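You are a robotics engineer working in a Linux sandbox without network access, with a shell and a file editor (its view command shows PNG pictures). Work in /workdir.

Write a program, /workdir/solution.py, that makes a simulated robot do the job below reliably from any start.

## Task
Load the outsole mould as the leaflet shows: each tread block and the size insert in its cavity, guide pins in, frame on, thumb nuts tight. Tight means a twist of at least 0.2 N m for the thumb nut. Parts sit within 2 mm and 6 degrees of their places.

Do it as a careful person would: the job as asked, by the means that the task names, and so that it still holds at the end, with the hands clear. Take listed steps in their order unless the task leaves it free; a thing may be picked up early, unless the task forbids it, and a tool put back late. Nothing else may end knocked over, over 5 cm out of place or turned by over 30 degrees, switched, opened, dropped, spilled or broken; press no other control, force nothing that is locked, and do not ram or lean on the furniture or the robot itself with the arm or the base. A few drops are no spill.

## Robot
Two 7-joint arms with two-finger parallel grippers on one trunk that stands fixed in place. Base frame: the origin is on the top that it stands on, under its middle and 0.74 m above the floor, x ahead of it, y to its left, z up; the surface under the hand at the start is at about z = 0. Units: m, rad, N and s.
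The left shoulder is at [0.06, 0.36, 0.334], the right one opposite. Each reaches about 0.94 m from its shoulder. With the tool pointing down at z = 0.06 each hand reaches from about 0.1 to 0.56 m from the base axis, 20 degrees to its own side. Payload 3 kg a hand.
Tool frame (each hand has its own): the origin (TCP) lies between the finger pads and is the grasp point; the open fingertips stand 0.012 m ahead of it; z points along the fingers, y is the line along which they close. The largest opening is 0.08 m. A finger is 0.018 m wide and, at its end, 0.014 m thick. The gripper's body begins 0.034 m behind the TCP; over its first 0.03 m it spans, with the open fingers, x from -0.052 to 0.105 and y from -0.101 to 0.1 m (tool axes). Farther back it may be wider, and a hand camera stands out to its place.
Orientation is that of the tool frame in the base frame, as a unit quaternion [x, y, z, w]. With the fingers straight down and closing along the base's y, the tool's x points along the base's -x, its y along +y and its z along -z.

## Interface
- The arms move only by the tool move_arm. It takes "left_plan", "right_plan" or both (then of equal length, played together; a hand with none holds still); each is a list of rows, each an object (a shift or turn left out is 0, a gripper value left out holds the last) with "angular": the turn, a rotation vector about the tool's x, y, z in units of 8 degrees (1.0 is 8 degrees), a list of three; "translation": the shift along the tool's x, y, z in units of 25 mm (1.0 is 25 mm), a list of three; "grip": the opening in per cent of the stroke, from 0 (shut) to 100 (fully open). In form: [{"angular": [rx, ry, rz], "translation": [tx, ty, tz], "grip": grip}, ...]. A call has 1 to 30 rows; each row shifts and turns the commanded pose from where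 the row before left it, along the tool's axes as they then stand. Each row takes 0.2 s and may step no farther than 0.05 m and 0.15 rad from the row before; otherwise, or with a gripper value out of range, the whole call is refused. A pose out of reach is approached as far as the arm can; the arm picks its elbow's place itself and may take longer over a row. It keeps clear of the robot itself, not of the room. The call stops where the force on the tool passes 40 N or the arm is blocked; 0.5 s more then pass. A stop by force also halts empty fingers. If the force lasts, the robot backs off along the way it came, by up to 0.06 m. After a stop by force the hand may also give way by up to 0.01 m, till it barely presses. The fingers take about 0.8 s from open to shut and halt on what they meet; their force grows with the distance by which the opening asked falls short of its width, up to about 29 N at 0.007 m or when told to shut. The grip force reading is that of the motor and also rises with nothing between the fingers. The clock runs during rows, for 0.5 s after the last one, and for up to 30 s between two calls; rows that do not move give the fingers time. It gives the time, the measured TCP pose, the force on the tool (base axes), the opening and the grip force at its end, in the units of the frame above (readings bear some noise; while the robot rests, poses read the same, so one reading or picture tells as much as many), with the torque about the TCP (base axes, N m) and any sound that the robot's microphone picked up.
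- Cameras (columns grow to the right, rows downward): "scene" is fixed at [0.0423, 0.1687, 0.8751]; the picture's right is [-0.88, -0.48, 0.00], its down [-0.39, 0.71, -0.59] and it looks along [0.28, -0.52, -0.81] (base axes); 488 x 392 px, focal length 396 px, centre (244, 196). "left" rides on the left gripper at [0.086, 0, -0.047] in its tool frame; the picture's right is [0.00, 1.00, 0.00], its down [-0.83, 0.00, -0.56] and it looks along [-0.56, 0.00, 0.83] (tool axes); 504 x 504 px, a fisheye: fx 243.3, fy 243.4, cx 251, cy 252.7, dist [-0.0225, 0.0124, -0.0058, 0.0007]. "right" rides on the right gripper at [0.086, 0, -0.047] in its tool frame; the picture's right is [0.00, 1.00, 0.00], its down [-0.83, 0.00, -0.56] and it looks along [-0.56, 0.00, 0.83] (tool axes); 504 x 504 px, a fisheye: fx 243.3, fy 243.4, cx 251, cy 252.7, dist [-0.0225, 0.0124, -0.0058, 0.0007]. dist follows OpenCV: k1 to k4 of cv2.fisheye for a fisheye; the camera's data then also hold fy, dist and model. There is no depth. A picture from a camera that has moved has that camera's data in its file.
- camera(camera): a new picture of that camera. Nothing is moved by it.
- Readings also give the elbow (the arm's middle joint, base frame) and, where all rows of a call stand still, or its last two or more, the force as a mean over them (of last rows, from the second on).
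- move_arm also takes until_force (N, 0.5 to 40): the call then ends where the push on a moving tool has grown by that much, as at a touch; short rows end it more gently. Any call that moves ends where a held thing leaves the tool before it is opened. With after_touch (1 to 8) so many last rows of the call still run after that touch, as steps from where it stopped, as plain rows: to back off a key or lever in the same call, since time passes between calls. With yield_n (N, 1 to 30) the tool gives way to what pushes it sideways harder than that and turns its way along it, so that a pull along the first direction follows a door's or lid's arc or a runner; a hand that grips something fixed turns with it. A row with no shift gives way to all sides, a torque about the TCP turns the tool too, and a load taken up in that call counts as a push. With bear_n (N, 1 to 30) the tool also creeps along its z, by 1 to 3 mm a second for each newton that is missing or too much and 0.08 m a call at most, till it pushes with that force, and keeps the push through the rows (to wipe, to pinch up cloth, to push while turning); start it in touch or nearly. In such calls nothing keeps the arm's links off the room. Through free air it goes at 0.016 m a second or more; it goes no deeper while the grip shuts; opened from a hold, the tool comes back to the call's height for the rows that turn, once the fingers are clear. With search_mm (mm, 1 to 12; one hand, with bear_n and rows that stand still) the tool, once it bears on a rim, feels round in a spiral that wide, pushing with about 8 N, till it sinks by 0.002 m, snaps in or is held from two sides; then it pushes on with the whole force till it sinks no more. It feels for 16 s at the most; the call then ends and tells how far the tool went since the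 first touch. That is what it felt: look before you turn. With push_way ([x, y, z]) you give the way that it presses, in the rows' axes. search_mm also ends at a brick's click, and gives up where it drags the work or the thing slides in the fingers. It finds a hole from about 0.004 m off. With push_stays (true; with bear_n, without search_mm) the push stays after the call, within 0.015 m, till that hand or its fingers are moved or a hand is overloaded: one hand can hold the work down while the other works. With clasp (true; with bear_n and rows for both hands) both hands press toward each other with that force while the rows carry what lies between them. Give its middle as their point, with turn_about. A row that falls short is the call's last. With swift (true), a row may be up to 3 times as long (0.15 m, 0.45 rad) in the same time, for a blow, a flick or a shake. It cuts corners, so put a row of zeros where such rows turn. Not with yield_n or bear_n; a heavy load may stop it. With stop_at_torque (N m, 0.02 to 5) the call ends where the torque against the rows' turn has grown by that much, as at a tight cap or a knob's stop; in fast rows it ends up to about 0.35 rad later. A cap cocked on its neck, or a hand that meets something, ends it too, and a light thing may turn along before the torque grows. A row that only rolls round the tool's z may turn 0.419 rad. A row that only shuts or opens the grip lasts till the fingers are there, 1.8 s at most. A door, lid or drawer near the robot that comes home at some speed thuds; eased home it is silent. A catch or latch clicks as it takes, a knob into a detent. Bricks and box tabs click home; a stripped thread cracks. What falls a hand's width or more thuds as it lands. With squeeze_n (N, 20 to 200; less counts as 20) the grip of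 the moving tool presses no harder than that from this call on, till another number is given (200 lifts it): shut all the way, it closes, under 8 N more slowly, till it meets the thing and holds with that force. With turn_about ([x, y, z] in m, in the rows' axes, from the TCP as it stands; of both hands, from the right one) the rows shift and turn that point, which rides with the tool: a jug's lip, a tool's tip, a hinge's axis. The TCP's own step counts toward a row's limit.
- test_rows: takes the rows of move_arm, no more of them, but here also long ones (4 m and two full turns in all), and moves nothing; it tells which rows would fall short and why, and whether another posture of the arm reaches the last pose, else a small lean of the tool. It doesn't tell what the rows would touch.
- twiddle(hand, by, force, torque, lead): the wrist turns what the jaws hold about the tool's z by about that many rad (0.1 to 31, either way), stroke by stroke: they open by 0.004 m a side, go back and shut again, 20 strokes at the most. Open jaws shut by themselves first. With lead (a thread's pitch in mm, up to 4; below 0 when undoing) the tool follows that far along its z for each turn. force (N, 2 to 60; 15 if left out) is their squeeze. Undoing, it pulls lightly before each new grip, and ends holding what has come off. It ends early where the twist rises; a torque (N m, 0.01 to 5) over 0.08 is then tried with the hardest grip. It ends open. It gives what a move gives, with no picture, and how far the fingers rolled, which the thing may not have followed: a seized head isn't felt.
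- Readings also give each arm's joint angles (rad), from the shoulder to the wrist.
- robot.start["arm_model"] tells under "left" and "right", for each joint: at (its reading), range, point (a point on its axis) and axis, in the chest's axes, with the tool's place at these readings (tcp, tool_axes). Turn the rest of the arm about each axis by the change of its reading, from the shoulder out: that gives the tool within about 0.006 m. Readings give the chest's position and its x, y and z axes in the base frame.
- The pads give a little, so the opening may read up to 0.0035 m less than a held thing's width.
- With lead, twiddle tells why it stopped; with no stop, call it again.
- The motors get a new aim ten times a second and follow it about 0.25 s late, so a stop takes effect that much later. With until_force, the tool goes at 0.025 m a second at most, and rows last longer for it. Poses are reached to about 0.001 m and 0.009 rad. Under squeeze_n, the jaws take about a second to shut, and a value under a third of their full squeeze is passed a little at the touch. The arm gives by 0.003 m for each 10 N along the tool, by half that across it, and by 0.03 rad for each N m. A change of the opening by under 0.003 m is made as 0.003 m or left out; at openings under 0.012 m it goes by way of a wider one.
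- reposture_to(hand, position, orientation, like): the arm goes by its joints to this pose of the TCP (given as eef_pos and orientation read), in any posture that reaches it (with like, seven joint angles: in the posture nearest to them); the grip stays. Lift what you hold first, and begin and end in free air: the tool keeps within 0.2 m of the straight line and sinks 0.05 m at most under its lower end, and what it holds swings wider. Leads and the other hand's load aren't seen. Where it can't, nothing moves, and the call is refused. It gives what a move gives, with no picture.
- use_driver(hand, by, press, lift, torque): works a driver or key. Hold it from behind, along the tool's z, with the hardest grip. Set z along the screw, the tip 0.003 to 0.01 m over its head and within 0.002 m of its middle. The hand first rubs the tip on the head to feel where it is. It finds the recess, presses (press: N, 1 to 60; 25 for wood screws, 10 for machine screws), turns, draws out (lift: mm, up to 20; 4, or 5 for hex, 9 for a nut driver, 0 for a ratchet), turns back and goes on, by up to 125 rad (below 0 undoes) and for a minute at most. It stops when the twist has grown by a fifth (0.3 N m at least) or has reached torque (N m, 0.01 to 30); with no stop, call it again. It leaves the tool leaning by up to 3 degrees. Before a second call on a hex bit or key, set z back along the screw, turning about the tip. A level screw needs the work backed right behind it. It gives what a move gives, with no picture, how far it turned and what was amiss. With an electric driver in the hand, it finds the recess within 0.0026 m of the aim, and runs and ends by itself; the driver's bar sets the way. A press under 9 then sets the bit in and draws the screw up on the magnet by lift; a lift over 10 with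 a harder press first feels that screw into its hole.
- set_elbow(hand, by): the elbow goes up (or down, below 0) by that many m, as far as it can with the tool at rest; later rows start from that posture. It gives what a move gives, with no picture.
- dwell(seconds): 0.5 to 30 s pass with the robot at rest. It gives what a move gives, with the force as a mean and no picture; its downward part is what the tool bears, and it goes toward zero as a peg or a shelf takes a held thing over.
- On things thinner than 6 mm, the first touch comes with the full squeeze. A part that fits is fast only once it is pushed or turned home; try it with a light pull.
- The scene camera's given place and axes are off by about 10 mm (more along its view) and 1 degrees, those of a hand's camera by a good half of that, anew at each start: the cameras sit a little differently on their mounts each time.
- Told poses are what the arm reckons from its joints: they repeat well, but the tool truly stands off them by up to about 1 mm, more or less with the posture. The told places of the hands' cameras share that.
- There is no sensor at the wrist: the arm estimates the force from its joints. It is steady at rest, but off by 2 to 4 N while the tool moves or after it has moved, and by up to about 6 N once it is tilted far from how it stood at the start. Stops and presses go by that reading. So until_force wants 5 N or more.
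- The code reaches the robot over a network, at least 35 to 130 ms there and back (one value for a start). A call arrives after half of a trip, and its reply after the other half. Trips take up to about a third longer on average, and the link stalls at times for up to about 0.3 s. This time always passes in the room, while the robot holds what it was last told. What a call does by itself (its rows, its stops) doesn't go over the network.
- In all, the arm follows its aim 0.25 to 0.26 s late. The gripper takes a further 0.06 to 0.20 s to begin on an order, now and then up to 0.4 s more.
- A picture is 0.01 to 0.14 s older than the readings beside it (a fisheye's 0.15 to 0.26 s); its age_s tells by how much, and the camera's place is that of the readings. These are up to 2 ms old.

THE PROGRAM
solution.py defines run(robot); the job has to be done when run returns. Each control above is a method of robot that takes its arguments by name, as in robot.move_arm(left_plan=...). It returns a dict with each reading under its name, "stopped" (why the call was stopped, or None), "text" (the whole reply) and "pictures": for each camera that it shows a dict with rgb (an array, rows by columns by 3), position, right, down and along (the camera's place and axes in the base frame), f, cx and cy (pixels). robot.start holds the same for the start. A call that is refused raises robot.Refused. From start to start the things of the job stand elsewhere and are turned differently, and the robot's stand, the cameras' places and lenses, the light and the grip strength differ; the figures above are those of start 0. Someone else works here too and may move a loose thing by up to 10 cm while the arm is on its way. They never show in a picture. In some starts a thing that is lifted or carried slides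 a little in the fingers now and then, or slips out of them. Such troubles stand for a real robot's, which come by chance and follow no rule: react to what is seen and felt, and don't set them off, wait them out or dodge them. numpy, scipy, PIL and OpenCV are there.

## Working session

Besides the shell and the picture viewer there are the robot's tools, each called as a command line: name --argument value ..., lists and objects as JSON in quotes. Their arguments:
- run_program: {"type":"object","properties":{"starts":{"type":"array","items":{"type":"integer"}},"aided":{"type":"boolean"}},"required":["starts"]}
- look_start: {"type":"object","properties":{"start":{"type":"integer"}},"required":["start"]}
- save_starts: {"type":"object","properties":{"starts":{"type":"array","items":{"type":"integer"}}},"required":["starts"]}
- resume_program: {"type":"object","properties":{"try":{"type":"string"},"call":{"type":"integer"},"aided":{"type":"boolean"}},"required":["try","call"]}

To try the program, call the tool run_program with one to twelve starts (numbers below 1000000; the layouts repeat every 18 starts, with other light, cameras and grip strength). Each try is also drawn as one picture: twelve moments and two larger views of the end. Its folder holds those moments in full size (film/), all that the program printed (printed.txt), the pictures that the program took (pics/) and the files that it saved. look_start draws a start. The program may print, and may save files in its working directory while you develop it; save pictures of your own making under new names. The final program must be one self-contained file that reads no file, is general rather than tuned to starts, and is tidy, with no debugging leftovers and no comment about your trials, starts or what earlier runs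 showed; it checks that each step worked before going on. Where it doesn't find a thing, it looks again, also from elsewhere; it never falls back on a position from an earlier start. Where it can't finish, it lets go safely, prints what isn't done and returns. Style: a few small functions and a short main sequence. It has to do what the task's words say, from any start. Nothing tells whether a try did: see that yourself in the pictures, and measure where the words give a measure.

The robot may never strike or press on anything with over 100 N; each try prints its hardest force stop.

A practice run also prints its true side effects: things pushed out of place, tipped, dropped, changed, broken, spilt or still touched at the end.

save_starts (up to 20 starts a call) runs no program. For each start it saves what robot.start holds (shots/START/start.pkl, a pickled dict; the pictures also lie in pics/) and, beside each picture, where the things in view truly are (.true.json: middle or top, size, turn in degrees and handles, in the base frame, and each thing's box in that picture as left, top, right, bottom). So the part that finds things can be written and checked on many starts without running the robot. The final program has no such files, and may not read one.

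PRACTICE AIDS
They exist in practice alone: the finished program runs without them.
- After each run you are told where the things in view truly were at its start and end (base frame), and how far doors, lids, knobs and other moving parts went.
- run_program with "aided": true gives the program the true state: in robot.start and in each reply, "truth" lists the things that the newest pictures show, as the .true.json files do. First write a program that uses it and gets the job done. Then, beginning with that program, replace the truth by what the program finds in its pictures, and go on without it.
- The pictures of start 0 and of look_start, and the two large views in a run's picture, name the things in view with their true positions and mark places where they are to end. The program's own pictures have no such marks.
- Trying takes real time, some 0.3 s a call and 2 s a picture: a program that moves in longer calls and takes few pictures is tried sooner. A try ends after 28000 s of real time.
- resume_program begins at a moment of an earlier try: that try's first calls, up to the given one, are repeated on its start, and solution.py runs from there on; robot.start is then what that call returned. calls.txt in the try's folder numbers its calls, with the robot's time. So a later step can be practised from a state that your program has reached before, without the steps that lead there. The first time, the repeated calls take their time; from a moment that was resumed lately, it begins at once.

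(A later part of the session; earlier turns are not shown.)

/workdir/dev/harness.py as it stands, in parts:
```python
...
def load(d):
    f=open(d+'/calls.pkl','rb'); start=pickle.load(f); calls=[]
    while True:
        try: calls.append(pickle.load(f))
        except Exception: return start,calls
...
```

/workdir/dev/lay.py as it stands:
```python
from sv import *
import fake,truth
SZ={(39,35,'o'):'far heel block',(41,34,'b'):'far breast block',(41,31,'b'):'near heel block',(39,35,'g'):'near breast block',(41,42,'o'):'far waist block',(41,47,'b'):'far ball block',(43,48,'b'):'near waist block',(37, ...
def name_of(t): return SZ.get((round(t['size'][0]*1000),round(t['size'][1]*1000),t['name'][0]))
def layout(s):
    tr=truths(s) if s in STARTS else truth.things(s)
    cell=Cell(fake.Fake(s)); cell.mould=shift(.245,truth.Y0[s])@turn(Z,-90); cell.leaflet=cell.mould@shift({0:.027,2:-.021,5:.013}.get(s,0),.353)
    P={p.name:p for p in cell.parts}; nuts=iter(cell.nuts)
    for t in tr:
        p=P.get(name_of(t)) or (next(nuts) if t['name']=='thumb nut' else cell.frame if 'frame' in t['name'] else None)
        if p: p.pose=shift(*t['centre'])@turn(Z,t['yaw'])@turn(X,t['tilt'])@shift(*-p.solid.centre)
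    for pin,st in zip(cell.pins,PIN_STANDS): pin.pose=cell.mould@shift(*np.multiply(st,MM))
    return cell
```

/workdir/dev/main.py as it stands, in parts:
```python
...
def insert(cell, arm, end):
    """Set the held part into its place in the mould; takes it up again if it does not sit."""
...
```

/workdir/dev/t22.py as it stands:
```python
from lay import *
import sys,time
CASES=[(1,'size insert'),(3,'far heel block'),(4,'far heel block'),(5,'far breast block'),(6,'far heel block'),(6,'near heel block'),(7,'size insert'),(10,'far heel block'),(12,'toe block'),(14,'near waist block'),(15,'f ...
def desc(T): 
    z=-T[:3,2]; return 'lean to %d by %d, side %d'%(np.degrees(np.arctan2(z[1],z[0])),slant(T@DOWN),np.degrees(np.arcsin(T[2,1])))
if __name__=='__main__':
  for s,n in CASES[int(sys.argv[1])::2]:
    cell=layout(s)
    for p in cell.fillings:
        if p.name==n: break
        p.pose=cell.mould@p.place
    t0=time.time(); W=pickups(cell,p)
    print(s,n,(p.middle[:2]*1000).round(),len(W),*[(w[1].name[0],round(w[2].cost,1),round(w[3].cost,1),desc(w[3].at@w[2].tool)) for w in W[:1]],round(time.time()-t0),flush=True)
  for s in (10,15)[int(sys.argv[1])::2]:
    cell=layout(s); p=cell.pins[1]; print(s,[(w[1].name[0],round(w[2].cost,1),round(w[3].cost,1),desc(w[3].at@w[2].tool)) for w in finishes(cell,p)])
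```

```bash
cd /workdir && cat src/i_frame.py src/y_debug.py src/z_main.py; cat build.sh; cat solution.py | head -120
```

```text
# ---------------------------------------------------------------- the frame, carried with both hands

END_RAILS = np.array([(-141.7, 0.1, 1.5), (141.5, 4.5, 1.5)]) * MM
RAIL_WIDTH, CARRY_HEIGHT, FRAME_DROPS = 27 * MM, 0.062, (3.5 * MM, 13.5 * MM)


def move_both(cell, targets, step=0.02, rest=0, **stops):
    """Move both tools straight to their targets, in step with each other."""
    count = max(len(rows_between(arm.aim, T, step)) for arm, T in zip(cell.arms, targets))
    plans = {f"{arm.name}_plan": rows_between(arm.aim, T, step, count) + [{}] * rest for arm, T in zip(cell.arms, targets)}
    for arm, T in zip(cell.arms, targets):
        arm.aim = T
    return cell.call("move_arm", **plans, **stops)


def grip_both(cell, gap):
    for arm in cell.arms:
        arm.load = None
    cell.call("move_arm", **{f"{arm.name}_plan": [{"grip": 100 * gap / STROKE}] for arm in cell.arms})


def carry(cell, T, **options):
    """Move the held frame to a pose."""
    return move_both(cell, [T @ inv(arm.load.pose) for arm in cell.arms], **options)


def frame_way(start, goal):
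    """The frame's poses from where it is lifted to above its place."""
    first, last = level(start, max(CARRY_HEIGHT, start[2, 3] + 0.02)), level(goal, CARRY_HEIGHT)
    six = as_six(inv(first) @ last)
    return [first @ nudge(six * share) for share in np.linspace(0, 1, 2 + int(abs(six[5]) / 0.2))]


def frame_plan(cell):
    """For each arm, the tool's pose on its end of the frame and its posture above that end."""
    start, goal = cell.frame.pose, cell.mould @ cell.frame.place
    way = [shift(z=0.07) @ start, start, *frame_way(start, goal), shift(z=0.01) @ goal]
    tools = [[(shift(*rail + 9 * MM * np.sin(np.radians(tilt)) * Z) @ hand_pose((0, 0, 0), yaw, tilt) @ shift(z=-0.012), tilt / 40)
              for yaw in (90, 270) for tilt in (0, 15, 28)] for rail in END_RAILS]
    best = (np.inf,)
    for (tool, poor), (other, other_poor) in itertools.product(*tools):
        if poor + other_poor < best[0] and min(cell.clearance(start @ T, RAIL_WIDTH + SPREAD, cell.frame) for T in (tool, other)) > 0:
            cost, path = cell.arms[0].postures_for([T @ tool for T in way])
            if path is not None:
                other_cost, other_path = cell.arms[1].postures_for([T @ other for T in way], path)
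                if other_path is not None:
                    best = cheapest(best, (cost + other_cost + poor + other_poor, (tool, other), (path[0], other_path[0])))
    print('   frame plan', best[0], [(round(heading(T)), round(slant(T @ DOWN))) for T in best[1]] if len(best) > 1 else None)  #DBG
    if len(best) == 1:
        raise Trouble("it is out of reach")
    return best[1:]


def take_frame(cell):
    """Grip the frame by both its ends; gives the pose from which it is taken."""
    frame, start = cell.frame, cell.frame.pose
    tools, postures = frame_plan(cell)
    cell.use(cell.arms[0])
    for arm, q in zip(cell.arms, postures):
        arm.approach(q)
    grip_both(cell, RAIL_WIDTH + SPREAD)
    fits = [fit(FRAME, start, [arm.look()], (3, 3, 0.5, 0.3, 0.3, 1)) for arm in cell.arms]
    for T, share in fits:  #DBG
        print(f'   frame {share:.2f}', fmt(inv(start) @ T))  #DBG
    frame.lose()
    if any(share < 0.5 or apart(T, start)[0] > 0.006 for T, share in fits):
        raise Trouble("it is not where it was seen")
    grips = [T @ tool for (T, _), tool in zip(fits, tools)]
    move_both(cell, [shift(z=LIFT) @ T for T in grips])
    if all(arm.feel(T, step=0.004) < 2.5 * MM for arm, T in zip(cell.arms, grips)):
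        grip_both(cell, 0)
    print('   gaps', [arm.gap for arm in cell.arms], [arm.reading('force') for arm in cell.arms])  #DBG
    if any(abs(arm.gap - RAIL_WIDTH) > 4 * MM for arm in cell.arms):
        grip_both(cell, RAIL_WIDTH + SPREAD)
        raise Trouble("it is not between the fingers")
    for arm, tool in zip(cell.arms, tools):
        arm.load = Load(frame, Hold(tool, RAIL_WIDTH, 0), inv(tool))
    return start


def load_frame(cell):
    """Carry the frame over the guide pins and let it down on them; puts it back if it does not go on."""
    frame, goal = cell.frame, cell.mould @ cell.frame.place
    start = take_frame(cell)
    way = frame_way(start, goal)
    for T in way + [shift(z=0.034) @ goal]:
        carry(cell, T)
    carry(cell, shift(z=FRAME_DROPS[1]) @ goal, step=0.0015, until_force=TOUCH)
    heights = [(arm.tool @ arm.load.pose)[2, 3] - goal[2, 3] for arm in cell.arms]
    print('   down', np.multiply(heights, 1000), [fmt(inv(goal) @ arm.tool @ arm.load.pose) for arm in cell.arms], [arm.reading('force') for arm in cell.arms])  #DBG
    if max(heights) > FRAME_DROPS[1] + 6 * MM:
        for T in way[::-1] + [shift(z=8 * MM) @ start]:
            carry(cell, T)
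        carry(cell, start, step=0.002, until_force=TOUCH)
        grip_both(cell, RAIL_WIDTH + SPREAD)
        frame.pose = start
        raise Trouble("it does not go over the pins")
    carry(cell, goal @ shift(*END_RAILS[1] * X + FRAME_DROPS[1] * Z) @ turn(Y, -2) @ shift(*-END_RAILS[1] * X),
          step=0.0015, until_force=TOUCH)
    tools = [goal @ arm.load.hold.tool for arm in cell.arms]
    for arm in cell.arms:
        arm.grip(RAIL_WIDTH + 6 * MM)
    frame.lose(goal[:3, 3])
    for _ in range(3):
        heights = [height_over(arm, T, apply(goal, rail * (X + Y) + frame.top * Z)) for arm, T, rail in zip(cell.arms, tools, END_RAILS)]
        print('   heights', np.multiply(heights, 1000), truth_of(frame, goal))  #DBG
        if max(np.abs(heights)) < 2 * MM:
            frame.pose, frame.done = goal, True
            return
    raise Trouble("it does not lie flat on the mould")
def fmt(T):  #DBG
    s = as_six(T)  #DBG
    return '[%.1f %.1f %.1f | %.1f %.1f %.1f]' % (*s[:3] * 1000, *np.degrees(s[3:]))  #DBG
def truth_of(part, T):  #DBG
    things = [t for t in REC.truth or [] if isinstance(t, dict)]  #DBG
    if not things: return ''  #DBG
    c = apply(T, part.solid.centre)  #DBG
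    t = min(things, key=lambda t: np.linalg.norm(c - t['centre']))  #DBG
    if np.linalg.norm(c - t['centre']) > 0.03: return 'TRUE none'  #DBG
    return 'TRUE %s yaw %.0f tilt %s' % (((t['centre'] - c) * 1000).round(1), (t['yaw'] - heading(T) + 180) % 360 - 180, t['tilt'])  #DBG
def mark(cell, text):  #DBG
    import harness  #DBG
    print(text, 'call', REC.n, 't', round(REC.clock))  #DBG
    harness.checkpoint(REC, cell)  #DBG


# ---------------------------------------------------------------- the job

def move_on(cell, part, ways):
    """Move a part to its place if one of the ways can take it there, else to a free spot; tells whether it could."""
    direct = ways and upright(part.pose) and direct_plan(cell, part, part.pose, ways, ways[0][0] + 2.5)
    plan = direct or relay_plan(cell, part, ways)
    if plan:
        arm, hold, begin, end = plan
        print('  ', 'direct' if direct else 'relay', part.name, arm.name, 'tilt', round(slant(begin.at @ hold.tool @ DOWN)), round(slant(end.at @ hold.tool @ DOWN)), 'slant', round(slant(begin.at)), round(slant(end.at)), 'width', round(hold.width * 1000), f'{hold.cost:.1f} {begin.cost:.1f} {end.cost:.1f}', end.sweep or '')  #DBG
        take(cell, part, arm, hold, begin)
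        (set_aside if not direct else screw_on if part in cell.nuts else insert)(cell, arm, end)
    return bool(plan)


def neighbours(cell, part, point):
    """The other loose parts close to a point, nearest first."""
    loose = [(np.linalg.norm(other.middle - point), other) for other in cell.fillings + cell.nuts
             if other is not part and other.pose is not None and not other.done]
    return [other for distance, other in sorted(loose, key=lambda near: near[0]) if distance < 0.1]


def advance(cell, part):
    """Make one move toward loading a part; loose parts that lie on the mould or in the way go first."""
    strays = [other for other in cell.parts if other not in (part, cell.frame) and not other.done and cell.on_mould(other)]
    part = strays[0] if strays else part
    if not strays and part in cell.fillings + cell.pins:
        fell_home(cell, part)
    find(cell, part)
    if part is cell.frame:
        return load_frame(cell)
    if part.done or strays and not cell.on_mould(part):
        return
    ways = () if strays else finishes(cell, part)
    if (ways or strays) and move_on(cell, part, ways):
        return
    crowded = part.middle if ways or strays else apply(cell.mould, part.place[:3, 3])
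    if any(move_on(cell, other, ()) for other in neighbours(cell, part, crowded)):
        return
    plan = (ways or strays) and drag_plan(cell, part)
    if not plan:
        part.lose()
        raise Trouble("it is out of reach")
    drag(cell, part, *plan)


def let_go(cell, arm):
    """Put down what a hand holds: on a free spot if it can get there, else on whatever is below it."""
    if arm.load and arm.load.part is not cell.frame:
        for end in itertools.islice(landings(cell, arm.load.part, arm, arm.load.hold, 3), 0, 30, 10):
            with contextlib.suppress(Trouble):
                if arm.load:
                    set_aside(cell, arm, end)
    if arm.load:
        part, hold, held = arm.load
        with contextlib.suppress(Trouble):
            arm.feel(shift(z=-part.solid.lowest(arm.aim @ held)) @ arm.aim, step=0.005)
        part.lose(apply(arm.tool @ held, part.solid.centre))
        arm.grip(hold.width + SPREAD)


def load(cell, part):
    """Bring a part to its place, with fresh tries where something goes wrong."""
    for _ in range(14):
        mark(cell, part.name)  #DBG
        try:
            advance(cell, part)
        except Trouble as trouble:
            print(f"{part.name}: {trouble}")
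            for arm in cell.arms:
                let_go(cell, arm)
        if part.done or part.stuck:
            break
    if not part.done:
        raise Trouble(f"the {part.name} could not be loaded")


def stand_clear(cell):
    for arm in (cell.active, cell.active.other):
        with contextlib.suppress(Trouble):
            let_go(cell, arm)
            arm.travel(arm.rest)
            arm.grip(STROKE)


def carry_on(cell):  #DBG
    try:  #DBG
        for part in cell.parts:  #DBG
            if not part.done: load(cell, part)  #DBG
    except Trouble as trouble:  #DBG
        print(f"Stopped: {trouble}.")  #DBG
    stand_clear(cell)  #DBG
    print("Not done:", ", ".join(part.name for part in cell.parts if not part.done) or "nothing")  #DBG
def run(robot):
    cell = Cell(robot)
    try:
        find_mould(cell)
        for arm in cell.arms[::-1]:
            calibrate(cell, arm)
        survey(cell)
        for part in cell.parts:
            load(cell, part)
    except Trouble as trouble:
        print(f"Stopped: {trouble}.")
    mark(cell, 'end')  #DBG
    stand_clear(cell)
    print("Not done:", ", ".join(part.name for part in cell.parts if not part.done) or "nothing")
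#!/bin/bash
# build.sh [main-file]: dev build (src + recording harness);  build.sh final: the self-contained file
cd /workdir
if [ "$1" = final ]; then cat src/[a-y]_*.py src/z_main.py | grep -v '#DBG' > solution.py; exit; fi
cat src/[a-y]_*.py ${1:-src/z_main.py} > dev/main.py
cat > solution.py <<'S'
import sys
sys.path.insert(0,'/workdir/dev')
from harness import run
S
import sys
sys.path.insert(0,'/workdir/dev')
from harness import run
```

```bash
cd /workdir
grep -n "40 N\|stopped\|row 6" runs/020_start*/log.txt | cut -c1-200 | head -20; echo; tail -60 runs/020_start11/log.txt | cut -c1-190
```

```text
runs/020_start11/log.txt:57:far heel block: stopped in row 1 (right hand): the force on the tool passed its limit at 40 N (the readings are from after the stop); the commanded pose is now the measured
runs/020_start15/log.txt:63:near breast block: stopped in row 6 (right hand): the force on the tool passed its limit at 40 N (the readings are from after the stop); the commanded pose is now the measu
runs/020_start8/log.txt:94:near waist block: stopped in row 6 (right hand): the force on the tool passed its limit at 40 N (the readings are from after the stop); the commanded pose is now the measure
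runs/020_start8/log.txt:117:near front block: stopped in row 6 (right hand): the force on the tool passed its limit at 40 N (the readings are from after the stop); the commanded pose is now the measur
runs/020_start8/log.txt:166:far thumb nut: stopped in row 6 (right hand): the force on the tool passed its limit at 40 N (the readings are from after the stop); the commanded pose is now the measured 

far heel block: it is out of reach
far heel block call 285 t 845
   examined far heel block 0.64 slant 20 [-101.5  121.6   10.6] 3 TRUE none
   examined far heel block 0.29 slant 33 [-199.4  236.2   16.4] 3 TRUE none
   examined far heel block 0.30 slant 124 [-105.3  169.9   30.5] 3 TRUE none
   examined far heel block 0.25 slant 128 [-48.9 171.9  31.2] 3 TRUE none
   relay far heel block right tilt 30 40 slant 20 17 width 33 4.4 0.8 0.5 
   confirm far heel block 0.42 [0.9 -1.8 0.7 | 0.0 -0.4 -1.2] TRUE none
far heel block: it is not where it was seen
far heel block call 295 t 923
   examined far heel block 0.62 slant 19 [-101.6  121.1   10.6] 3 TRUE none
   examined far heel block 0.24 slant 36 [-198.1  246.3   11.3] 3 TRUE none
   examined far heel block 0.26 slant 128 [-45.5 171.6  31.6] 3 TRUE none
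   examined far heel block 0.34 slant 128 [-89.8 174.3  31.3] 3 TRUE none
   relay far heel block right tilt 30 40 slant 19 16 width 33 4.4 0.8 0.5 
   confirm far heel block 0.39 [0.5 -1.0 0.4 | -0.1 -0.0 -0.2] TRUE none
far heel block: it is not where it was seen
far heel block call 305 t 970
   examined far heel block 0.36 slant 128 [-93.7 122.   18.2] 3 TRUE none
   examined far heel block 0.32 slant 108 [-197.2  228.6   24.2] 3 TRUE none
   examined far heel block 0.22 slant 50 [-46.9 170.8  34.6] 3 TRUE none
   examined far heel block 0.31 slant 127 [-89.8 173.6  30.7] 3 TRUE none
   examined far heel block 0.39 slant 121 [-212.2  276.8    9.3] 3 TRUE none
   examined far heel block 0.45 slant 104 [-418.1  220.9    8.9] 3 TRUE none
   examined far heel block 0.40 slant 93 [-176.2  266.4   31.8] 3 TRUE none
   examined far heel block 0.32 slant 72 [-205.7  241.9   10.2] 3 TRUE none
   examined far heel block 0.28 slant 91 [-300.6 -181.8   39.4] 3 TRUE none
   examined far heel block 0.25 slant 37 [-326.2 -183.8   29.5] 3 TRUE none
   examined far heel block 0.17 slant 112 [-147.2  -72.5   39. ] 3 TRUE none
   examined far heel block 0.40 slant 129 [122.6 188.3  12.9] 3 TRUE none
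   examined far heel block 0.63 slant 18 [-99.8 122.3  10.9] 3 TRUE none
   examined far heel block 0.44 slant 72 [ 69.2 255.5  39. ] 3 TRUE none
   examined far heel block 0.48 slant 75 [ 39.  251.6  40.4] 3 TRUE none
far heel block: it is out of reach
far heel block call 345 t 1127
   examined far heel block 0.39 slant 108 [-98.  126.1  18.4] 3 TRUE none
   examined far heel block 0.32 slant 35 [-203.5  242.7   10.7] 3 TRUE none
   examined far heel block 0.25 slant 128 [-43.5 171.8  32.3] 3 TRUE none
   examined far heel block 0.33 slant 127 [-89.4 174.2  31.5] 3 TRUE none
   examined far heel block 0.37 slant 146 [-406.   223.9   14.5] 3 TRUE none
   examined far heel block 0.42 slant 111 [-206.9  270.6   11.3] 3 TRUE none
   examined far heel block 0.44 slant 144 [-176.3  270.6   37.2] 3 TRUE none
   examined far heel block 0.32 slant 74 [-216.7  247.2   17.6] 3 TRUE none
   examined far heel block 0.26 slant 91 [-299.8 -184.1   39.8] 3 TRUE none
   examined far heel block 0.25 slant 129 [-327.5 -182.1   21.3] 3 TRUE none
   examined far heel block 0.25 slant 114 [-327.1   56.2    8.2] 3 TRUE [ -8.3 -17.6   1.8] yaw 59 tilt 0
   examined far heel block 0.64 slant 2 [-98.4 122.   10.7] 3 TRUE none
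   examined far heel block 0.39 slant 54 [124.6 189.2  14.9] 3 TRUE none
   examined far heel block 0.41 slant 91 [ 66.2 253.7  38.5] 3 TRUE none
   examined far heel block 0.51 slant 68 [ 35.2 250.7  39.5] 3 TRUE none
far heel block: it is out of reach
far heel block call 387 t 1317
   examined far heel block 0.68 slant 73 [-95.5 122.4   9.8] 3 TRUE none
   examined far heel block 0.38 slant 135 [-201.5  240.     6.7] 3 TRUE none
   examined far heel block 0.32 slant 52 [-102.4  165.6   31.2] 3 TRUE none
   examined far heel block 0.30 slant 125 [-221.6  137.6   29. ] 3 TRUE none
far heel block: it is out of reach
Stopped: the far heel block could not be loaded.
end call 395 t 1359
Not done: far heel block, far breast block, near heel block, near breast block, far waist block, far ball block, near waist block, near ball block, far front block, near front block, toe blo
```

```bash
cd /workdir && cat dev/calls.py; cat dev/harness.py
```

```text
import sys; sys.path.insert(0,'/workdir/dev')
import harness,numpy as np
np.set_printoptions(precision=1,suppress=True,linewidth=200)
d=sys.argv[1]; a,b=int(sys.argv[2]),int(sys.argv[3]); st,calls=harness.load('/workdir/runs/'+d)
for i,(n,k,o) in enumerate(calls,1):
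    if a<=i<=b:
        if isinstance(o,str): print(i,n,'REFUSED',o[:150]); continue
        if n=='camera': print(i,'camera',k['camera']); continue
        h=k.get('hand') or ('left' if 'left_plan' in k else 'right')
        extra=[l for l in o['text'].splitlines() if not l.startswith(('left_','right_','clock','chest','truth'))]
        print(i,n[:6],h[0],{a:b for a,b in k.items() if a not in('left_plan','right_plan','hand','camera','position','orientation','like')} or '','t%.1f'%o['clock'],np.array(o[h+'_eef_pos'])*1000,'gap %.1f'%(o[h+'_finger_gap']*1000),'F',np.array(o[h+'_force']),'T',np.round(o[h+'_ft_torque'],2).tolist(),' '.join(extra)[:int(sys.argv[4]) if len(sys.argv)>4 else 120])
import pickle,time,shutil,traceback,sys
import numpy as np
class Rec:
    def __init__(s,robot):
        s._r=robot; s.start=robot.start; s.Refused=robot.Refused; s._f=open('calls.pkl','wb'); pickle.dump(robot.start,s._f); s.n=0; s.real=0; s.states={}; s.dir='.'; s.truth=robot.start.get('truth'); s.clock=0
    def __getattr__(s,name):
        def f(**kw):
            t=time.time(); s.n+=1
            try: o=getattr(s._r,name)(**kw)
            except s.Refused as e:
                pickle.dump((name,kw,str(e)),s._f); print('   REFUSED',s.n,name,e); raise
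            finally: s.real+=time.time()-t
            pickle.dump((name,kw,dict(o)),s._f); s._f.flush()
            if 'truth' in o: s.truth=o['truth']
            s.clock=o.get('clock',s.clock)
            return o
        return f
def state_of(cell):
    return dict(mould=cell.mould,leaflet=cell.leaflet,active=cell.active.name,parts={p.name:{k:v for k,v in vars(p).items() if k in('pose','done','last')} for p in cell.parts},
                arms={a.name:dict(mount=a.mount,aim=a.aim) for a in cell.arms})
def restore(cell,s):
    cell.mould,cell.leaflet=s['mould'],s['leaflet']
    for p in cell.parts: vars(p).update(s['parts'][p.name])
    for a in cell.arms:
        vars(a).update(s['arms'][a.name])
        if a.name==s['active']: cell.active=a
def checkpoint(rec,cell):
    rec.states[rec.n]=state_of(cell); pickle.dump(rec.states,open(rec.dir+'/states.pkl','wb'))
def resumed(robot,r,main):
    d,n=open('/workdir/dev/resume.txt').read().split()[:2]; n=int(n); d='/workdir/runs/'+d
    st,calls=load(d); now=dict(robot.start); r.start=st; r._f.seek(0); r._f.truncate(); pickle.dump(st,r._f)
    for c in calls[:n]: pickle.dump(c,r._f)
    r.n=n; cell=main.Cell(r)
    for c in calls[:n]:
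        if c[0]!='camera' and isinstance(c[2],dict): cell.readings.update(c[2])
    cell.readings.update(now); old=pickle.load(open(d+'/states.pkl','rb')); r.states={k:v for k,v in old.items() if k<=n}; restore(cell,old[n]); main.carry_on(cell)
def run(robot):
    shutil.copy('/workdir/dev/main.py','main_used.py')
    import main
    np.set_printoptions(precision=2,suppress=True,linewidth=200)
    r=Rec(robot); t=time.time(); main.REC=r
    out=sys.stdout; sys.stdout=open('log.txt','w',buffering=1)
    try: main.run(r) if robot.start.get('clock',1)==0 else resumed(robot,r,main)
    except Exception: traceback.print_exc(file=sys.stdout)
    finally:
        sys.stdout.close(); sys.stdout=out
        print(''.join(open('log.txt').readlines()[-2:])[-300:],'real %.0f s, in calls %.0f s'%(time.time()-t,r.real))
class Refused(Exception): pass
class Done(BaseException): pass
def load(d):
    f=open(d+'/calls.pkl','rb'); start=pickle.load(f); calls=[]
    while True:
        try: calls.append(pickle.load(f))
        except Exception: return start,calls
class Replay:
    Refused=Refused
    def __init__(s,d,upto=10**9): s.start,s.calls=load(d); s.n=0; s.states={}; s.dir=d; s.upto=upto; s.truth=s.start.get('truth'); s.clock=0
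    def __getattr__(s,name):
        def f(**kw):
            if s.n>=min(len(s.calls),s.upto): raise Done()
            nm,k,o=s.calls[s.n]; s.n+=1
            if nm!=name: print('replay diverged at',s.n,nm,name); raise Done()
            if isinstance(o,str): raise Refused(o)
            s.truth=o.get('truth',s.truth); s.clock=o.get('clock',s.clock); return o
        return f
```

```bash
cd /workdir && sed -n 28,75p runs/020_start11/log.txt | cut -c1-210; echo; sed -n 86,96p runs/020_start8/log.txt | cut -c1-200;  sed -n 110,119p runs/020_start8/log.txt | cut -c1-200
```

```text
   REFUSED 45 reposture_to it found no way there; nothing moved
   REFUSED 47 reposture_to it found no way there; nothing moved
   examined far thumb nut 0.64 slant 86 [-106.3  -17.5   24.3] 2 TRUE [ 0.4 -0.7  2.7] yaw 101 tilt 89
   examined near thumb nut 0.39 slant 91 [-207.1  270.5    8.7] 3 TRUE none
   examined near thumb nut 0.40 slant 105 [-215.5  287.1    9.4] 3 TRUE none
   examined near thumb nut 0.32 slant 46 [-376.2  160.6   22.2] 3 TRUE none
   examined near thumb nut 0.43 slant 68 [-175.7  270.1   39.1] 3 TRUE none
   examined near thumb nut 0.21 slant 19 [-304.  -184.7   39.8] 3 TRUE none
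   examined near thumb nut 0.26 slant 66 [-325.7 -184.2   26.7] 3 TRUE none
   examined near thumb nut 0.30 slant 109 [-347.5 -177.8   17.6] 3 TRUE none
   examined near thumb nut 0.22 slant 141 [-314.  -165.5   31.4] 3 TRUE none
   examined near thumb nut 0.45 slant 50 [124.8 189.5  11.8] 3 TRUE none
   examined near thumb nut 0.45 slant 165 [-94.7 116.2  14.9] 3 TRUE none
   examined near thumb nut 0.46 slant 111 [101.9 254.2  39.3] 3 TRUE none
   examined near thumb nut 0.45 slant 39 [-106.   254.2   31.3] 3 TRUE none
size insert call 82 t 166
   relay far thumb nut left tilt 45 25 slant 86 16 width 26 1.9 1.5 0.7 
   confirm far thumb nut 0.77 [-0.0 -1.0 0.3 | -1.6 0.4 0.1] TRUE [ 0.7 -0.   2.7] yaw 100 tilt 89
   grip 24.5 of 26.2 [0.6 0.3 -0.4 | 0.1 0.0 -0.1]
size insert call 95 t 199
   direct size insert left tilt 12 12 slant 0 0 width 22 0.5 0.5 1.4 
   confirm size insert 0.83 [-0.5 -2.3 -0.2 | 0.1 -0.0 0.9] TRUE [0.1 0.7 0.2] yaw -1 tilt 0
   grip 21.2 of 22.0 [-0.2 0.4 0.2 | -0.1 0.2 0.1]
   mould 0.84 [0.5 0.2 -0.6 | -0.1 -0.2 -0.3]
   down 0.6 [-0.7 0.5 0.6 | -0.0 0.2 -0.1] [-0.9  4.3  4.6] TRUE [0.4 0.9 0.6] yaw 0 tilt 0
   height 0.9 tilt 12 [ 0.6 -2.   1.1] TRUE [0.4 0.9 0.6] yaw 0 tilt 0
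far heel block call 113 t 226
   relay far heel block right tilt 0 0 slant 0 0 width 10 0.0 1.1 1.1 
   confirm far heel block 0.75 [0.0 0.7 -0.6 | 0.0 0.1 0.2] TRUE [-0.7 -1.6  0.6] yaw 1 tilt 0
far heel block: stopped in row 1 (right hand): the force on the tool passed its limit at 40 N (the readings are from after the stop); the commanded pose is now the measured one
far heel block call 121 t 246
   examined far heel block 0.45 slant 68 [176.  -57.8   5.8] 3 TRUE none
   examined far heel block 0.34 slant 112 [337.  133.2   4.1] 3 TRUE [11.4  8.4  5.9] yaw 23 tilt 0
   examined far heel block 0.33 slant 72 [319.8 147.8   2.2] 3 TRUE [-3.1 -8.7  7.8] yaw -19 tilt 0
   examined far heel block 0.34 slant 128 [158.8 144.4   8.7] 3 TRUE none
   relay far heel block right tilt 45 45 slant 68 68 width 29 3.2 0.5 0.4 
   confirm far heel block 0.31 [0.2 0.4 0.8 | -0.0 0.2 0.4] TRUE none
far heel block: it is not where it was seen
far heel block call 137 t 299
   examined far heel block 0.37 slant 107 [-208.4  269.8   12.8] 3 TRUE none
   examined far heel block 0.47 slant 105 [-418.8  220.7    9.7] 3 TRUE none
   examined far heel block 0.36 slant 89 [-178.   271.7   34.2] 3 TRUE none
   examined far heel block 0.25 slant 90 [-242.6  376.3   39.6] 3 TRUE none
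   drag -3.73712597388981 [-0.3  0.5 -0.9]
far heel block call 166 t 382
   examined far heel block 0.33 slant 109 [-379.3  202.4   32.4] 3 TRUE none
   examined far heel block 0.46 slant 55 [-310.5  227.4    8.1] 3 TRUE [ -3.5 -18.1  18.9] yaw 173 tilt 0
   examined far heel block 0.27 slant 130 [-377.1  157.6   39.1] 3 TRUE none

   down -0.8 [-0.5 0.6 -0.8 | 0.1 0.2 0.0] [2.5 4.4 3. ] TRUE [-0.3  0.4 -0.2] yaw 0 tilt 0
   height -0.1 tilt 0 [1.4 2.1 4.1] TRUE [ 0.7  0.4 -0.2] yaw 0 tilt 0
near waist block call 221 t 382
   direct near waist block right tilt 0 0 slant 0 0 width 10 0.0 0.4 1.3 
   confirm near waist block 0.87 [-0.4 0.4 -0.3 | -0.0 -0.0 -0.1] TRUE [0.7 0.1 0.3] yaw 0 tilt 0
   grip 9.2 of 10.0 [-0.2 -0.1 -0.2 | 0.1 0.1 -0.2]
   mould 0.82 [-1.0 0.3 -0.0 | -0.0 -0.1 -0.1]
   down -0.4 [0.3 -0.2 -0.4 | -0.1 0.2 0.2] [1.5 1.6 0.6] TRUE [ 0.1  0.3 -0. ] yaw 0 tilt 0
near waist block: stopped in row 6 (right hand): the force on the tool passed its limit at 40 N (the readings are from after the stop); the commanded pose is now the measured one
near waist block call 238 t 405
   height -0.3 tilt 0 [-0.2  1.5  2.1] TRUE [0.3 0.4 0. ] yaw -0 tilt 0
   height -1.1 tilt 12 [-0.6  3.2  3.7] TRUE [-0.1 -0.3 -0.4] yaw 0 tilt 0
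near front block call 281 t 477
   direct near front block right tilt 0 0 slant 0 0 width 10 0.0 0.8 2.1 
   confirm near front block 0.88 [-0.2 -1.0 -0.3 | -0.1 0.1 -0.4] TRUE [-0.1  0.2  0.3] yaw 1 tilt 0
   grip 9.2 of 10.0 [0.0 0.0 0.1 | -0.1 -0.2 -0.0]
   mould 0.41 [0.0 0.3 -0.9 | 0.0 0.1 0.3]
   down 0.7 [-1.0 0.0 0.7 | -0.2 0.1 0.0] [0.5 1.  2.1] TRUE [0.1 0.1 1.1] yaw -0 tilt 0
near front block: stopped in row 6 (right hand): the force on the tool passed its limit at 40 N (the readings are from after the stop); the commanded pose is now the measured one
near front block call 303 t 514
   height -0.8 tilt 0 [-0.3  4.   6.1] TRUE [ 0.9 -0.1  0. ] yaw -0 tilt 0
```

```bash
cd /workdir && python - <<'E'
import sys; sys.path.insert(0,'dev')
import harness
for s in (8,15,11):
    st,calls=harness.load(f'runs/020_start{s}')
    print(s,[i for i,(n,k,o) in enumerate(calls,1) if isinstance(o,dict) and 'passed its limit' in (o.get('stopped') or '')])
E
```

```text
8 [238, 303, 461]
15 [145]
11 [121]
```

```bash
cd /workdir && python dev/calls.py 020_start8 233 238 400; echo; python dev/calls.py 020_start8 300 303 400; echo;  python dev/calls.py 020_start8 458 461 400; echo; python dev/calls.py 020_start8 217 221 400; echo; python dev/calls.py 020_start11 114 121 400; sed -n 1,27p runs/020_start11/log.txt | cut -c1-150
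```

```text
233 move_a r  t397.0 [223.  -59.   50.3] gap 9.2 F [1.  1.6 1.6] T [-0.2, -0.01, -0.01] right joints allow a turn about the tool's z of: [3.491, -4.014]
234 move_a r {'until_force': 11} t399.4 [223.1 -59.7  36.8] gap 9.2 F [1.5 1.6 0.6] T [-0.16, 0.06, -0.03] right joints allow a turn about the tool's z of: [3.491, -4.014] stopped in row 8 (right hand): the force on the tool changed by as much as was asked; the commanded pose now lies on the row's line, as far along as the tool got
235 move_a r  t400.6 [223.1 -59.7  36.7] gap 20.1 F [1.5 1.7 0.6] T [-0.17, 0.06, -0.04] right joints allow a turn about the tool's z of: [3.491, -4.014]
236 move_a r  t402.0 [222.9 -59.6  57.8] gap 20.1 F [ 3.   0.5 -2.1] T [-0.1, 0.25, -0.11] right joints allow a turn about the tool's z of: [3.491, -4.014]
237 move_a r  t403.2 [222.9 -59.6  57.8] gap 0.0 F [ 3.   0.6 -2.1] T [-0.09, 0.27, -0.1] right joints allow a turn about the tool's z of: [3.491, -4.014]
238 move_a r {'until_force': 11} t405.1 [223.3 -59.4  46.2] gap 0.0 F [ 1.9 -0.5  3.1] T [-0.08, 0.26, 0.04] right joints allow a turn about the tool's z of: [3.491, -4.014] stops so far: 1, the hardest at 40 N stopped in row 6 (right hand): the force on the tool passed its limit at 40 N (the readings are from after the stop); the commanded pose is now the measured one

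300 move_a r  t509.7 [ 226.6 -135.    36.4] gap 20.1 F [1.3 0.8 0.6] T [-0.05, 0.08, 0.09] right joints allow a turn about the tool's z of: [0.524, -5.061] stops so far: 1, the hardest at 40 N
301 move_a r  t511.1 [ 226.6 -135.1   56.7] gap 20.1 F [ 3.2  2.1 -0.7] T [-0.16, 0.21, 0.0] right joints allow a turn about the tool's z of: [0.524, -5.76] stops so far: 1, the hardest at 40 N
302 move_a r  t512.1 [ 226.6 -135.1   56.7] gap 0.0 F [ 3.3  2.2 -0.7] T [-0.18, 0.22, 0.0] right joints allow a turn about the tool's z of: [0.524, -5.76] stops so far: 1, the hardest at 40 N
303 move_a r {'until_force': 11} t513.9 [ 226.3 -134.4   45.9] gap 0.0 F [2.2 2.4 0.6] T [-0.08, 0.14, 0.12] right joints allow a turn about the tool's z of: [0.524, -5.236] stops so far: 2, the hardest at 40 N stopped in row 6 (right hand): the force on the tool passed its limit at 40 N (the readings are from after the stop); the commanded pose is now the measured one

458 move_a r  t820.8 [302.1 -44.9  46.9] gap 36.6 F [ 1.5  4.  -0.5] T [-0.34, 0.07, -0.13] right joints allow a turn about the tool's z of: [5.934, -1.571] stops so far: 2, the hardest at 40 N
459 move_a r  t822.2 [301.8 -44.6  70.1] gap 36.6 F [ 1.2  2.7 -0.8] T [-0.32, 0.0, -0.07] right joints allow a turn about the tool's z of: [5.934, -1.396] stops so far: 2, the hardest at 40 N
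460 move_a r  t823.3 [301.8 -44.6  70. ] gap 0.0 F [ 1.5  3.2 -0.4] T [-0.34, 0.02, -0.1] right joints allow a turn about the tool's z of: [5.934, -1.396] stops so far: 2, the hardest at 40 N
461 move_a r {'until_force': 11} t825.1 [302.7 -44.5  58.5] gap 0.0 F [0.5 1.  1.8] T [-0.31, 0.02, -0.02] right joints allow a turn about the tool's z of: [5.934, -1.396] stops so far: 3, the hardest at 40 N stopped in row 6 (right hand): the force on the tool passed its limit at 40 N (the readings are from after the stop); the commanded pose is now the measured one

217 move_a r {'until_force': 11} t377.1 [272.4 -98.3  36.7] gap 9.2 F [2.5 4.4 3. ] T [-0.14, 0.07, 0.04] right joints allow a turn about the tool's z of: [3.491, -3.84]
218 move_a r  t378.1 [271.6 -99.4  36.3] gap 20.1 F [1.7 2.  3.2] T [-0.14, 0.06, 0.0] right joints allow a turn about the tool's z of: [3.491, -3.84]
219 move_a r  t379.5 [271.6 -98.5  58. ] gap 20.1 F [1.1 1.4 0.6] T [-0.04, 0.12, -0.05] right joints allow a turn about the tool's z of: [3.665, -3.84]
220 move_a r  t380.5 [271.6 -98.4  57.9] gap 0.0 F [1.  1.5 0.7] T [-0.04, 0.11, -0.07] right joints allow a turn about the tool's z of: [3.665, -3.84]
221 move_a r {'until_force': 11} t382.4 [271.7 -98.2  46.1] gap 0.0 F [1.4 2.1 4.1] T [-0.27, 0.16, -0.03] right joints allow a turn about the tool's z of: [3.665, -3.84] stopped in row 6 (right hand): the force on the tool changed by as much as was asked; the commanded pose now lies on the row's line, as far along as the tool got

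114 move_a l  t233.6 [ 253.5 -320.8  110.1] gap 0.0 F [-1.8 -2.1 -3.9] T [0.18, 0.07, -0.19] left joints allow a turn about the tool's z of: [2.269, -3.142]
115 repost l  t235.8 [482.9 -82.3 299. ] gap 0.0 F [ 0.7 -1.9 -1.6] T [0.41, 0.08, -0.03] 
116 repost l  t238.4 [354.8 566.6 360. ] gap 0.0 F [ 0.3 -2.3  0.6] T [0.26, -0.07, 0.13] 
117 repost r  t240.7 [ 321.2 -616.7   67.7] gap 79.9 F [ 0.2 -0.2  1.5] T [0.13, 0.1, 0.05] 
118 camera right
119 move_a r  t242.6 [ 289.5 -585.2   47.3] gap 19.8 F [ 0.8 -0.1  0. ] T [0.14, -0.25, 0.13] right joints allow a turn about the tool's z of: [2.443, -5.061]
120 move_a r {'until_force': 11} t244.6 [ 289.9 -585.3   22.1] gap 19.6 F [-0.2  0.9  1. ] T [-0.09, -0.25, 0.28] right joints allow a turn about the tool's z of: [2.443, -5.061]
121 move_a r  t245.5 [ 289.8 -585.4   22.6] gap 9.0 F [-0.6  0.2  2. ] T [-0.07, -0.31, 0.24] right joints allow a turn about the tool's z of: [2.443, -5.061] stops so far: 1, the hardest at 40 N stopped in row 1 (right hand): the force on the tool passed its limit at 40 N (the readings are from after the stop); the commanded pose is now the measured one
   view 0 0.92
   view 90 0.94
   view 180 0
   view -90 0.95
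right 3 mount [ 1.9 -2.8  3.7  8.7 -7.  -6.1  5.9  1.2  5.5] rms 0.21
mould [ 244.82 -348.83] -89.91282008375624
   view 0 0.85
   view 90 0.97
   view 180 0
   view -90 0.8
left 3 mount [-5.3  6.1 -0.9 -4.1  3.9  0.7  1.7 -0.6 -1.1] rms 0.2
mould [ 244.19 -350.52] -89.97463683421368
frame 0.94 [ -1.52 173.15  11.62   2.34   2.54  -3.34] leaflet [ -0.63 354.21   0.     0.     0.    -3.29]
   noticed far front block 0.94 [ 224. -213.   10.]
   noticed far waist block 0.90 [-125. -158.   10.]
   noticed far ball block 0.90 [-291.  -34.   10.]
   noticed far breast block 0.90 [-267. -171.   10.]
   noticed far heel block 0.90 [235.  44.  10.]
   noticed near front block 0.89 [327. 147.  10.]
   noticed near waist block 0.89 [-209.  -38.   10.]
   noticed size insert 0.88 [-292.  320.    8.]
   noticed toe block 0.88 [215. 157.  10.]
   noticed near heel block 0.86 [-308.   46.   10.]
   noticed near ball block 0.82 [212. -75.  10.]
   noticed near breast block 0.81 [302. -25.  10.]
   REFUSED 42 reposture_to it found no way there; nothing moved
   REFUSED 43 reposture_to it found no way there; nothing moved
```

```bash
cd /workdir && grep -n "drag\|relay\|noticed far heel\|out of reach\|no way" runs/020_start6/log.txt | cut -c1-150 | head -30; grep -n "call " runs/020_start6/log.txt | head -5; echo; grep -n "drag\|relay\|noticed far front\|out of reach\|no way\|far front block call" runs/020_start15/log.txt | cut -c1-150 | head -24; cat dev/t45.py; cat dev/ed.py
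```

```text
15:   noticed far heel block 0.90 [ 191. -214.   10.]
36:   drag 7.783489144201763 [ 0.2 -2.5 -1.3]
38:   noticed far heel block 0.83 [ 190. -214.   10.]
39:   drag 6.331927247270934 [ 1.3 -2.  -0.2]
41:   noticed far heel block 0.82 [ 189. -214.   10.]
42:far heel block: it is out of reach
44:   noticed far heel block 0.81 [ 191. -215.   10.]
45:   drag 7.297258313861983 [ 0.2 -1.2  0.4]
47:   noticed far heel block 0.78 [ 191. -214.   10.]
48:   drag 8.415984740986847 [ 0.8 -1.   2.7]
50:   noticed far heel block 0.80 [ 192. -215.   10.]
51:   drag 6.667003159405188 [ 1.2 -1.6  3. ]
53:   noticed far heel block 0.82 [ 191. -216.   10.]
54:   drag 7.6417999163730554 [-1.1 -2.2 -0.8]
56:   noticed far heel block 0.79 [ 192. -215.   10.]
57:   drag 8.228338971262968 [ 1.7 -0.3  1.5]
59:   noticed far heel block 0.75 [ 193. -215.   10.]
60:far heel block: it is out of reach
62:   noticed far heel block 0.81 [ 192. -215.   10.]
63:far heel block: it is out of reach
65:   noticed far heel block 0.84 [ 192. -216.   10.]
66:far heel block: it is out of reach
68:   noticed far heel block 0.83 [ 192. -216.   10.]
69:   drag 7.744296273325315 [-0.5 -1.9 -0.4]
71:   noticed far heel block 0.82 [ 194. -216.   10.]
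72:far heel block: it is out of reach
74:   noticed far heel block 0.83 [ 192. -216.   10.]
75:   drag 6.370360164677614 [ 1.5 -3.7 -0.1]
28:size insert call 50 t 106
35:far heel block call 66 t 135
37:far heel block call 73 t 171
40:far heel block call 81 t 208
43:far heel block call 84 t 211

22:   noticed far front block 0.87 [ 260. -116.   10.]
60:   REFUSED 135 reposture_to it found no way there; nothing moved
67:   relay far waist block right tilt 0 0 slant 0 0 width 16 0.3 1.0 1.1 
78:   relay far ball block left tilt 38 38 slant 0 0 width 16 2.1 0.7 0.5 
102:far front block call 255 t 456
103:   drag -0.8149044894189064 [ 1.2 -0.2  5.2]
104:far front block call 262 t 499
105:   noticed far front block 0.89 [ 261. -116.   10.]
106:   drag -0.680103445663792 [ 2.  -3.8  6.8]
107:far front block call 270 t 542
108:   noticed far front block 0.89 [ 261. -116.   10.]
109:   drag -0.43609780392663694 [ 1.6 -1.2  0.4]
110:far front block call 278 t 586
111:   noticed far front block 0.82 [ 261. -116.   10.]
112:   drag -0.3005686753272153 [ 0.5 -2.   0.5]
113:far front block call 286 t 629
114:   noticed far front block 0.90 [ 261. -116.   10.]
115:   drag -0.148972517647155 [ 2.9 -1.2  0.1]
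116:far front block call 294 t 672
117:   noticed far front block 0.86 [ 259. -115.   10.]
118:   drag -0.6542576950681056 [ 1.3 -1.3  5.1]
119:far front block call 302 t 714
120:   noticed far front block 0.84 [ 259. -116.   10.]
121:   drag -0.8823743831111418 [1.1 1.8 5.3]
from lay import *
from t22 import desc
import time
for s,n,uv in [(3,'far heel block',0),(4,'far heel block',0),(6,'far heel block',0),(6,'near heel block',0),(15,'far front block',0),(15,'near front block',0),(11,'size insert',(-.261,.399))]:
    cell=layout(s)
    for p in cell.fillings:
        if p.name==n: break
        p.pose=cell.mould@p.place; p.done=True
    if uv: p.pose=cell.mould@shift(*uv)@turn(Z,20)
    for o in neighbours(cell,p,p.middle): o.pose=None
    print(len(pickups(cell,p)))
    t0=time.time(); r=drag_plan(cell,p)
    print(s,n,(p.middle[:2]*1000).round(),r and (r[0].name,desc(r[2].at@r[1].tool),'room %.1f'%(cell.clearance(r[2].at@r[1].tool,0,p)*1e3),round(r[2].cost,1),((r[3].at-r[2].at)[:2,3]*1e3).round()),round(time.time()-t0))
    if r: p.pose=r[3].at; print('    then',len(pickups(cell,p)))
def sub(f,*pairs):
    f='/workdir/src/'+f; s=open(f).read()
    for a,b in zip(pairs[::2],pairs[1::2]):
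        assert a in s,(f,a)
        s=s.replace(a,b)
    open(f,'w').write(s)
def swap(f,start,end,new):
    """replace from the text `start` up to (not including) `end` (None = end of file)"""
    f='/workdir/src/'+f; s=open(f).read(); a=s.index(start); b=len(s) if end is None else s.index(end,a+1)
    open(f,'w').write(s[:a]+new+s[b:])
```

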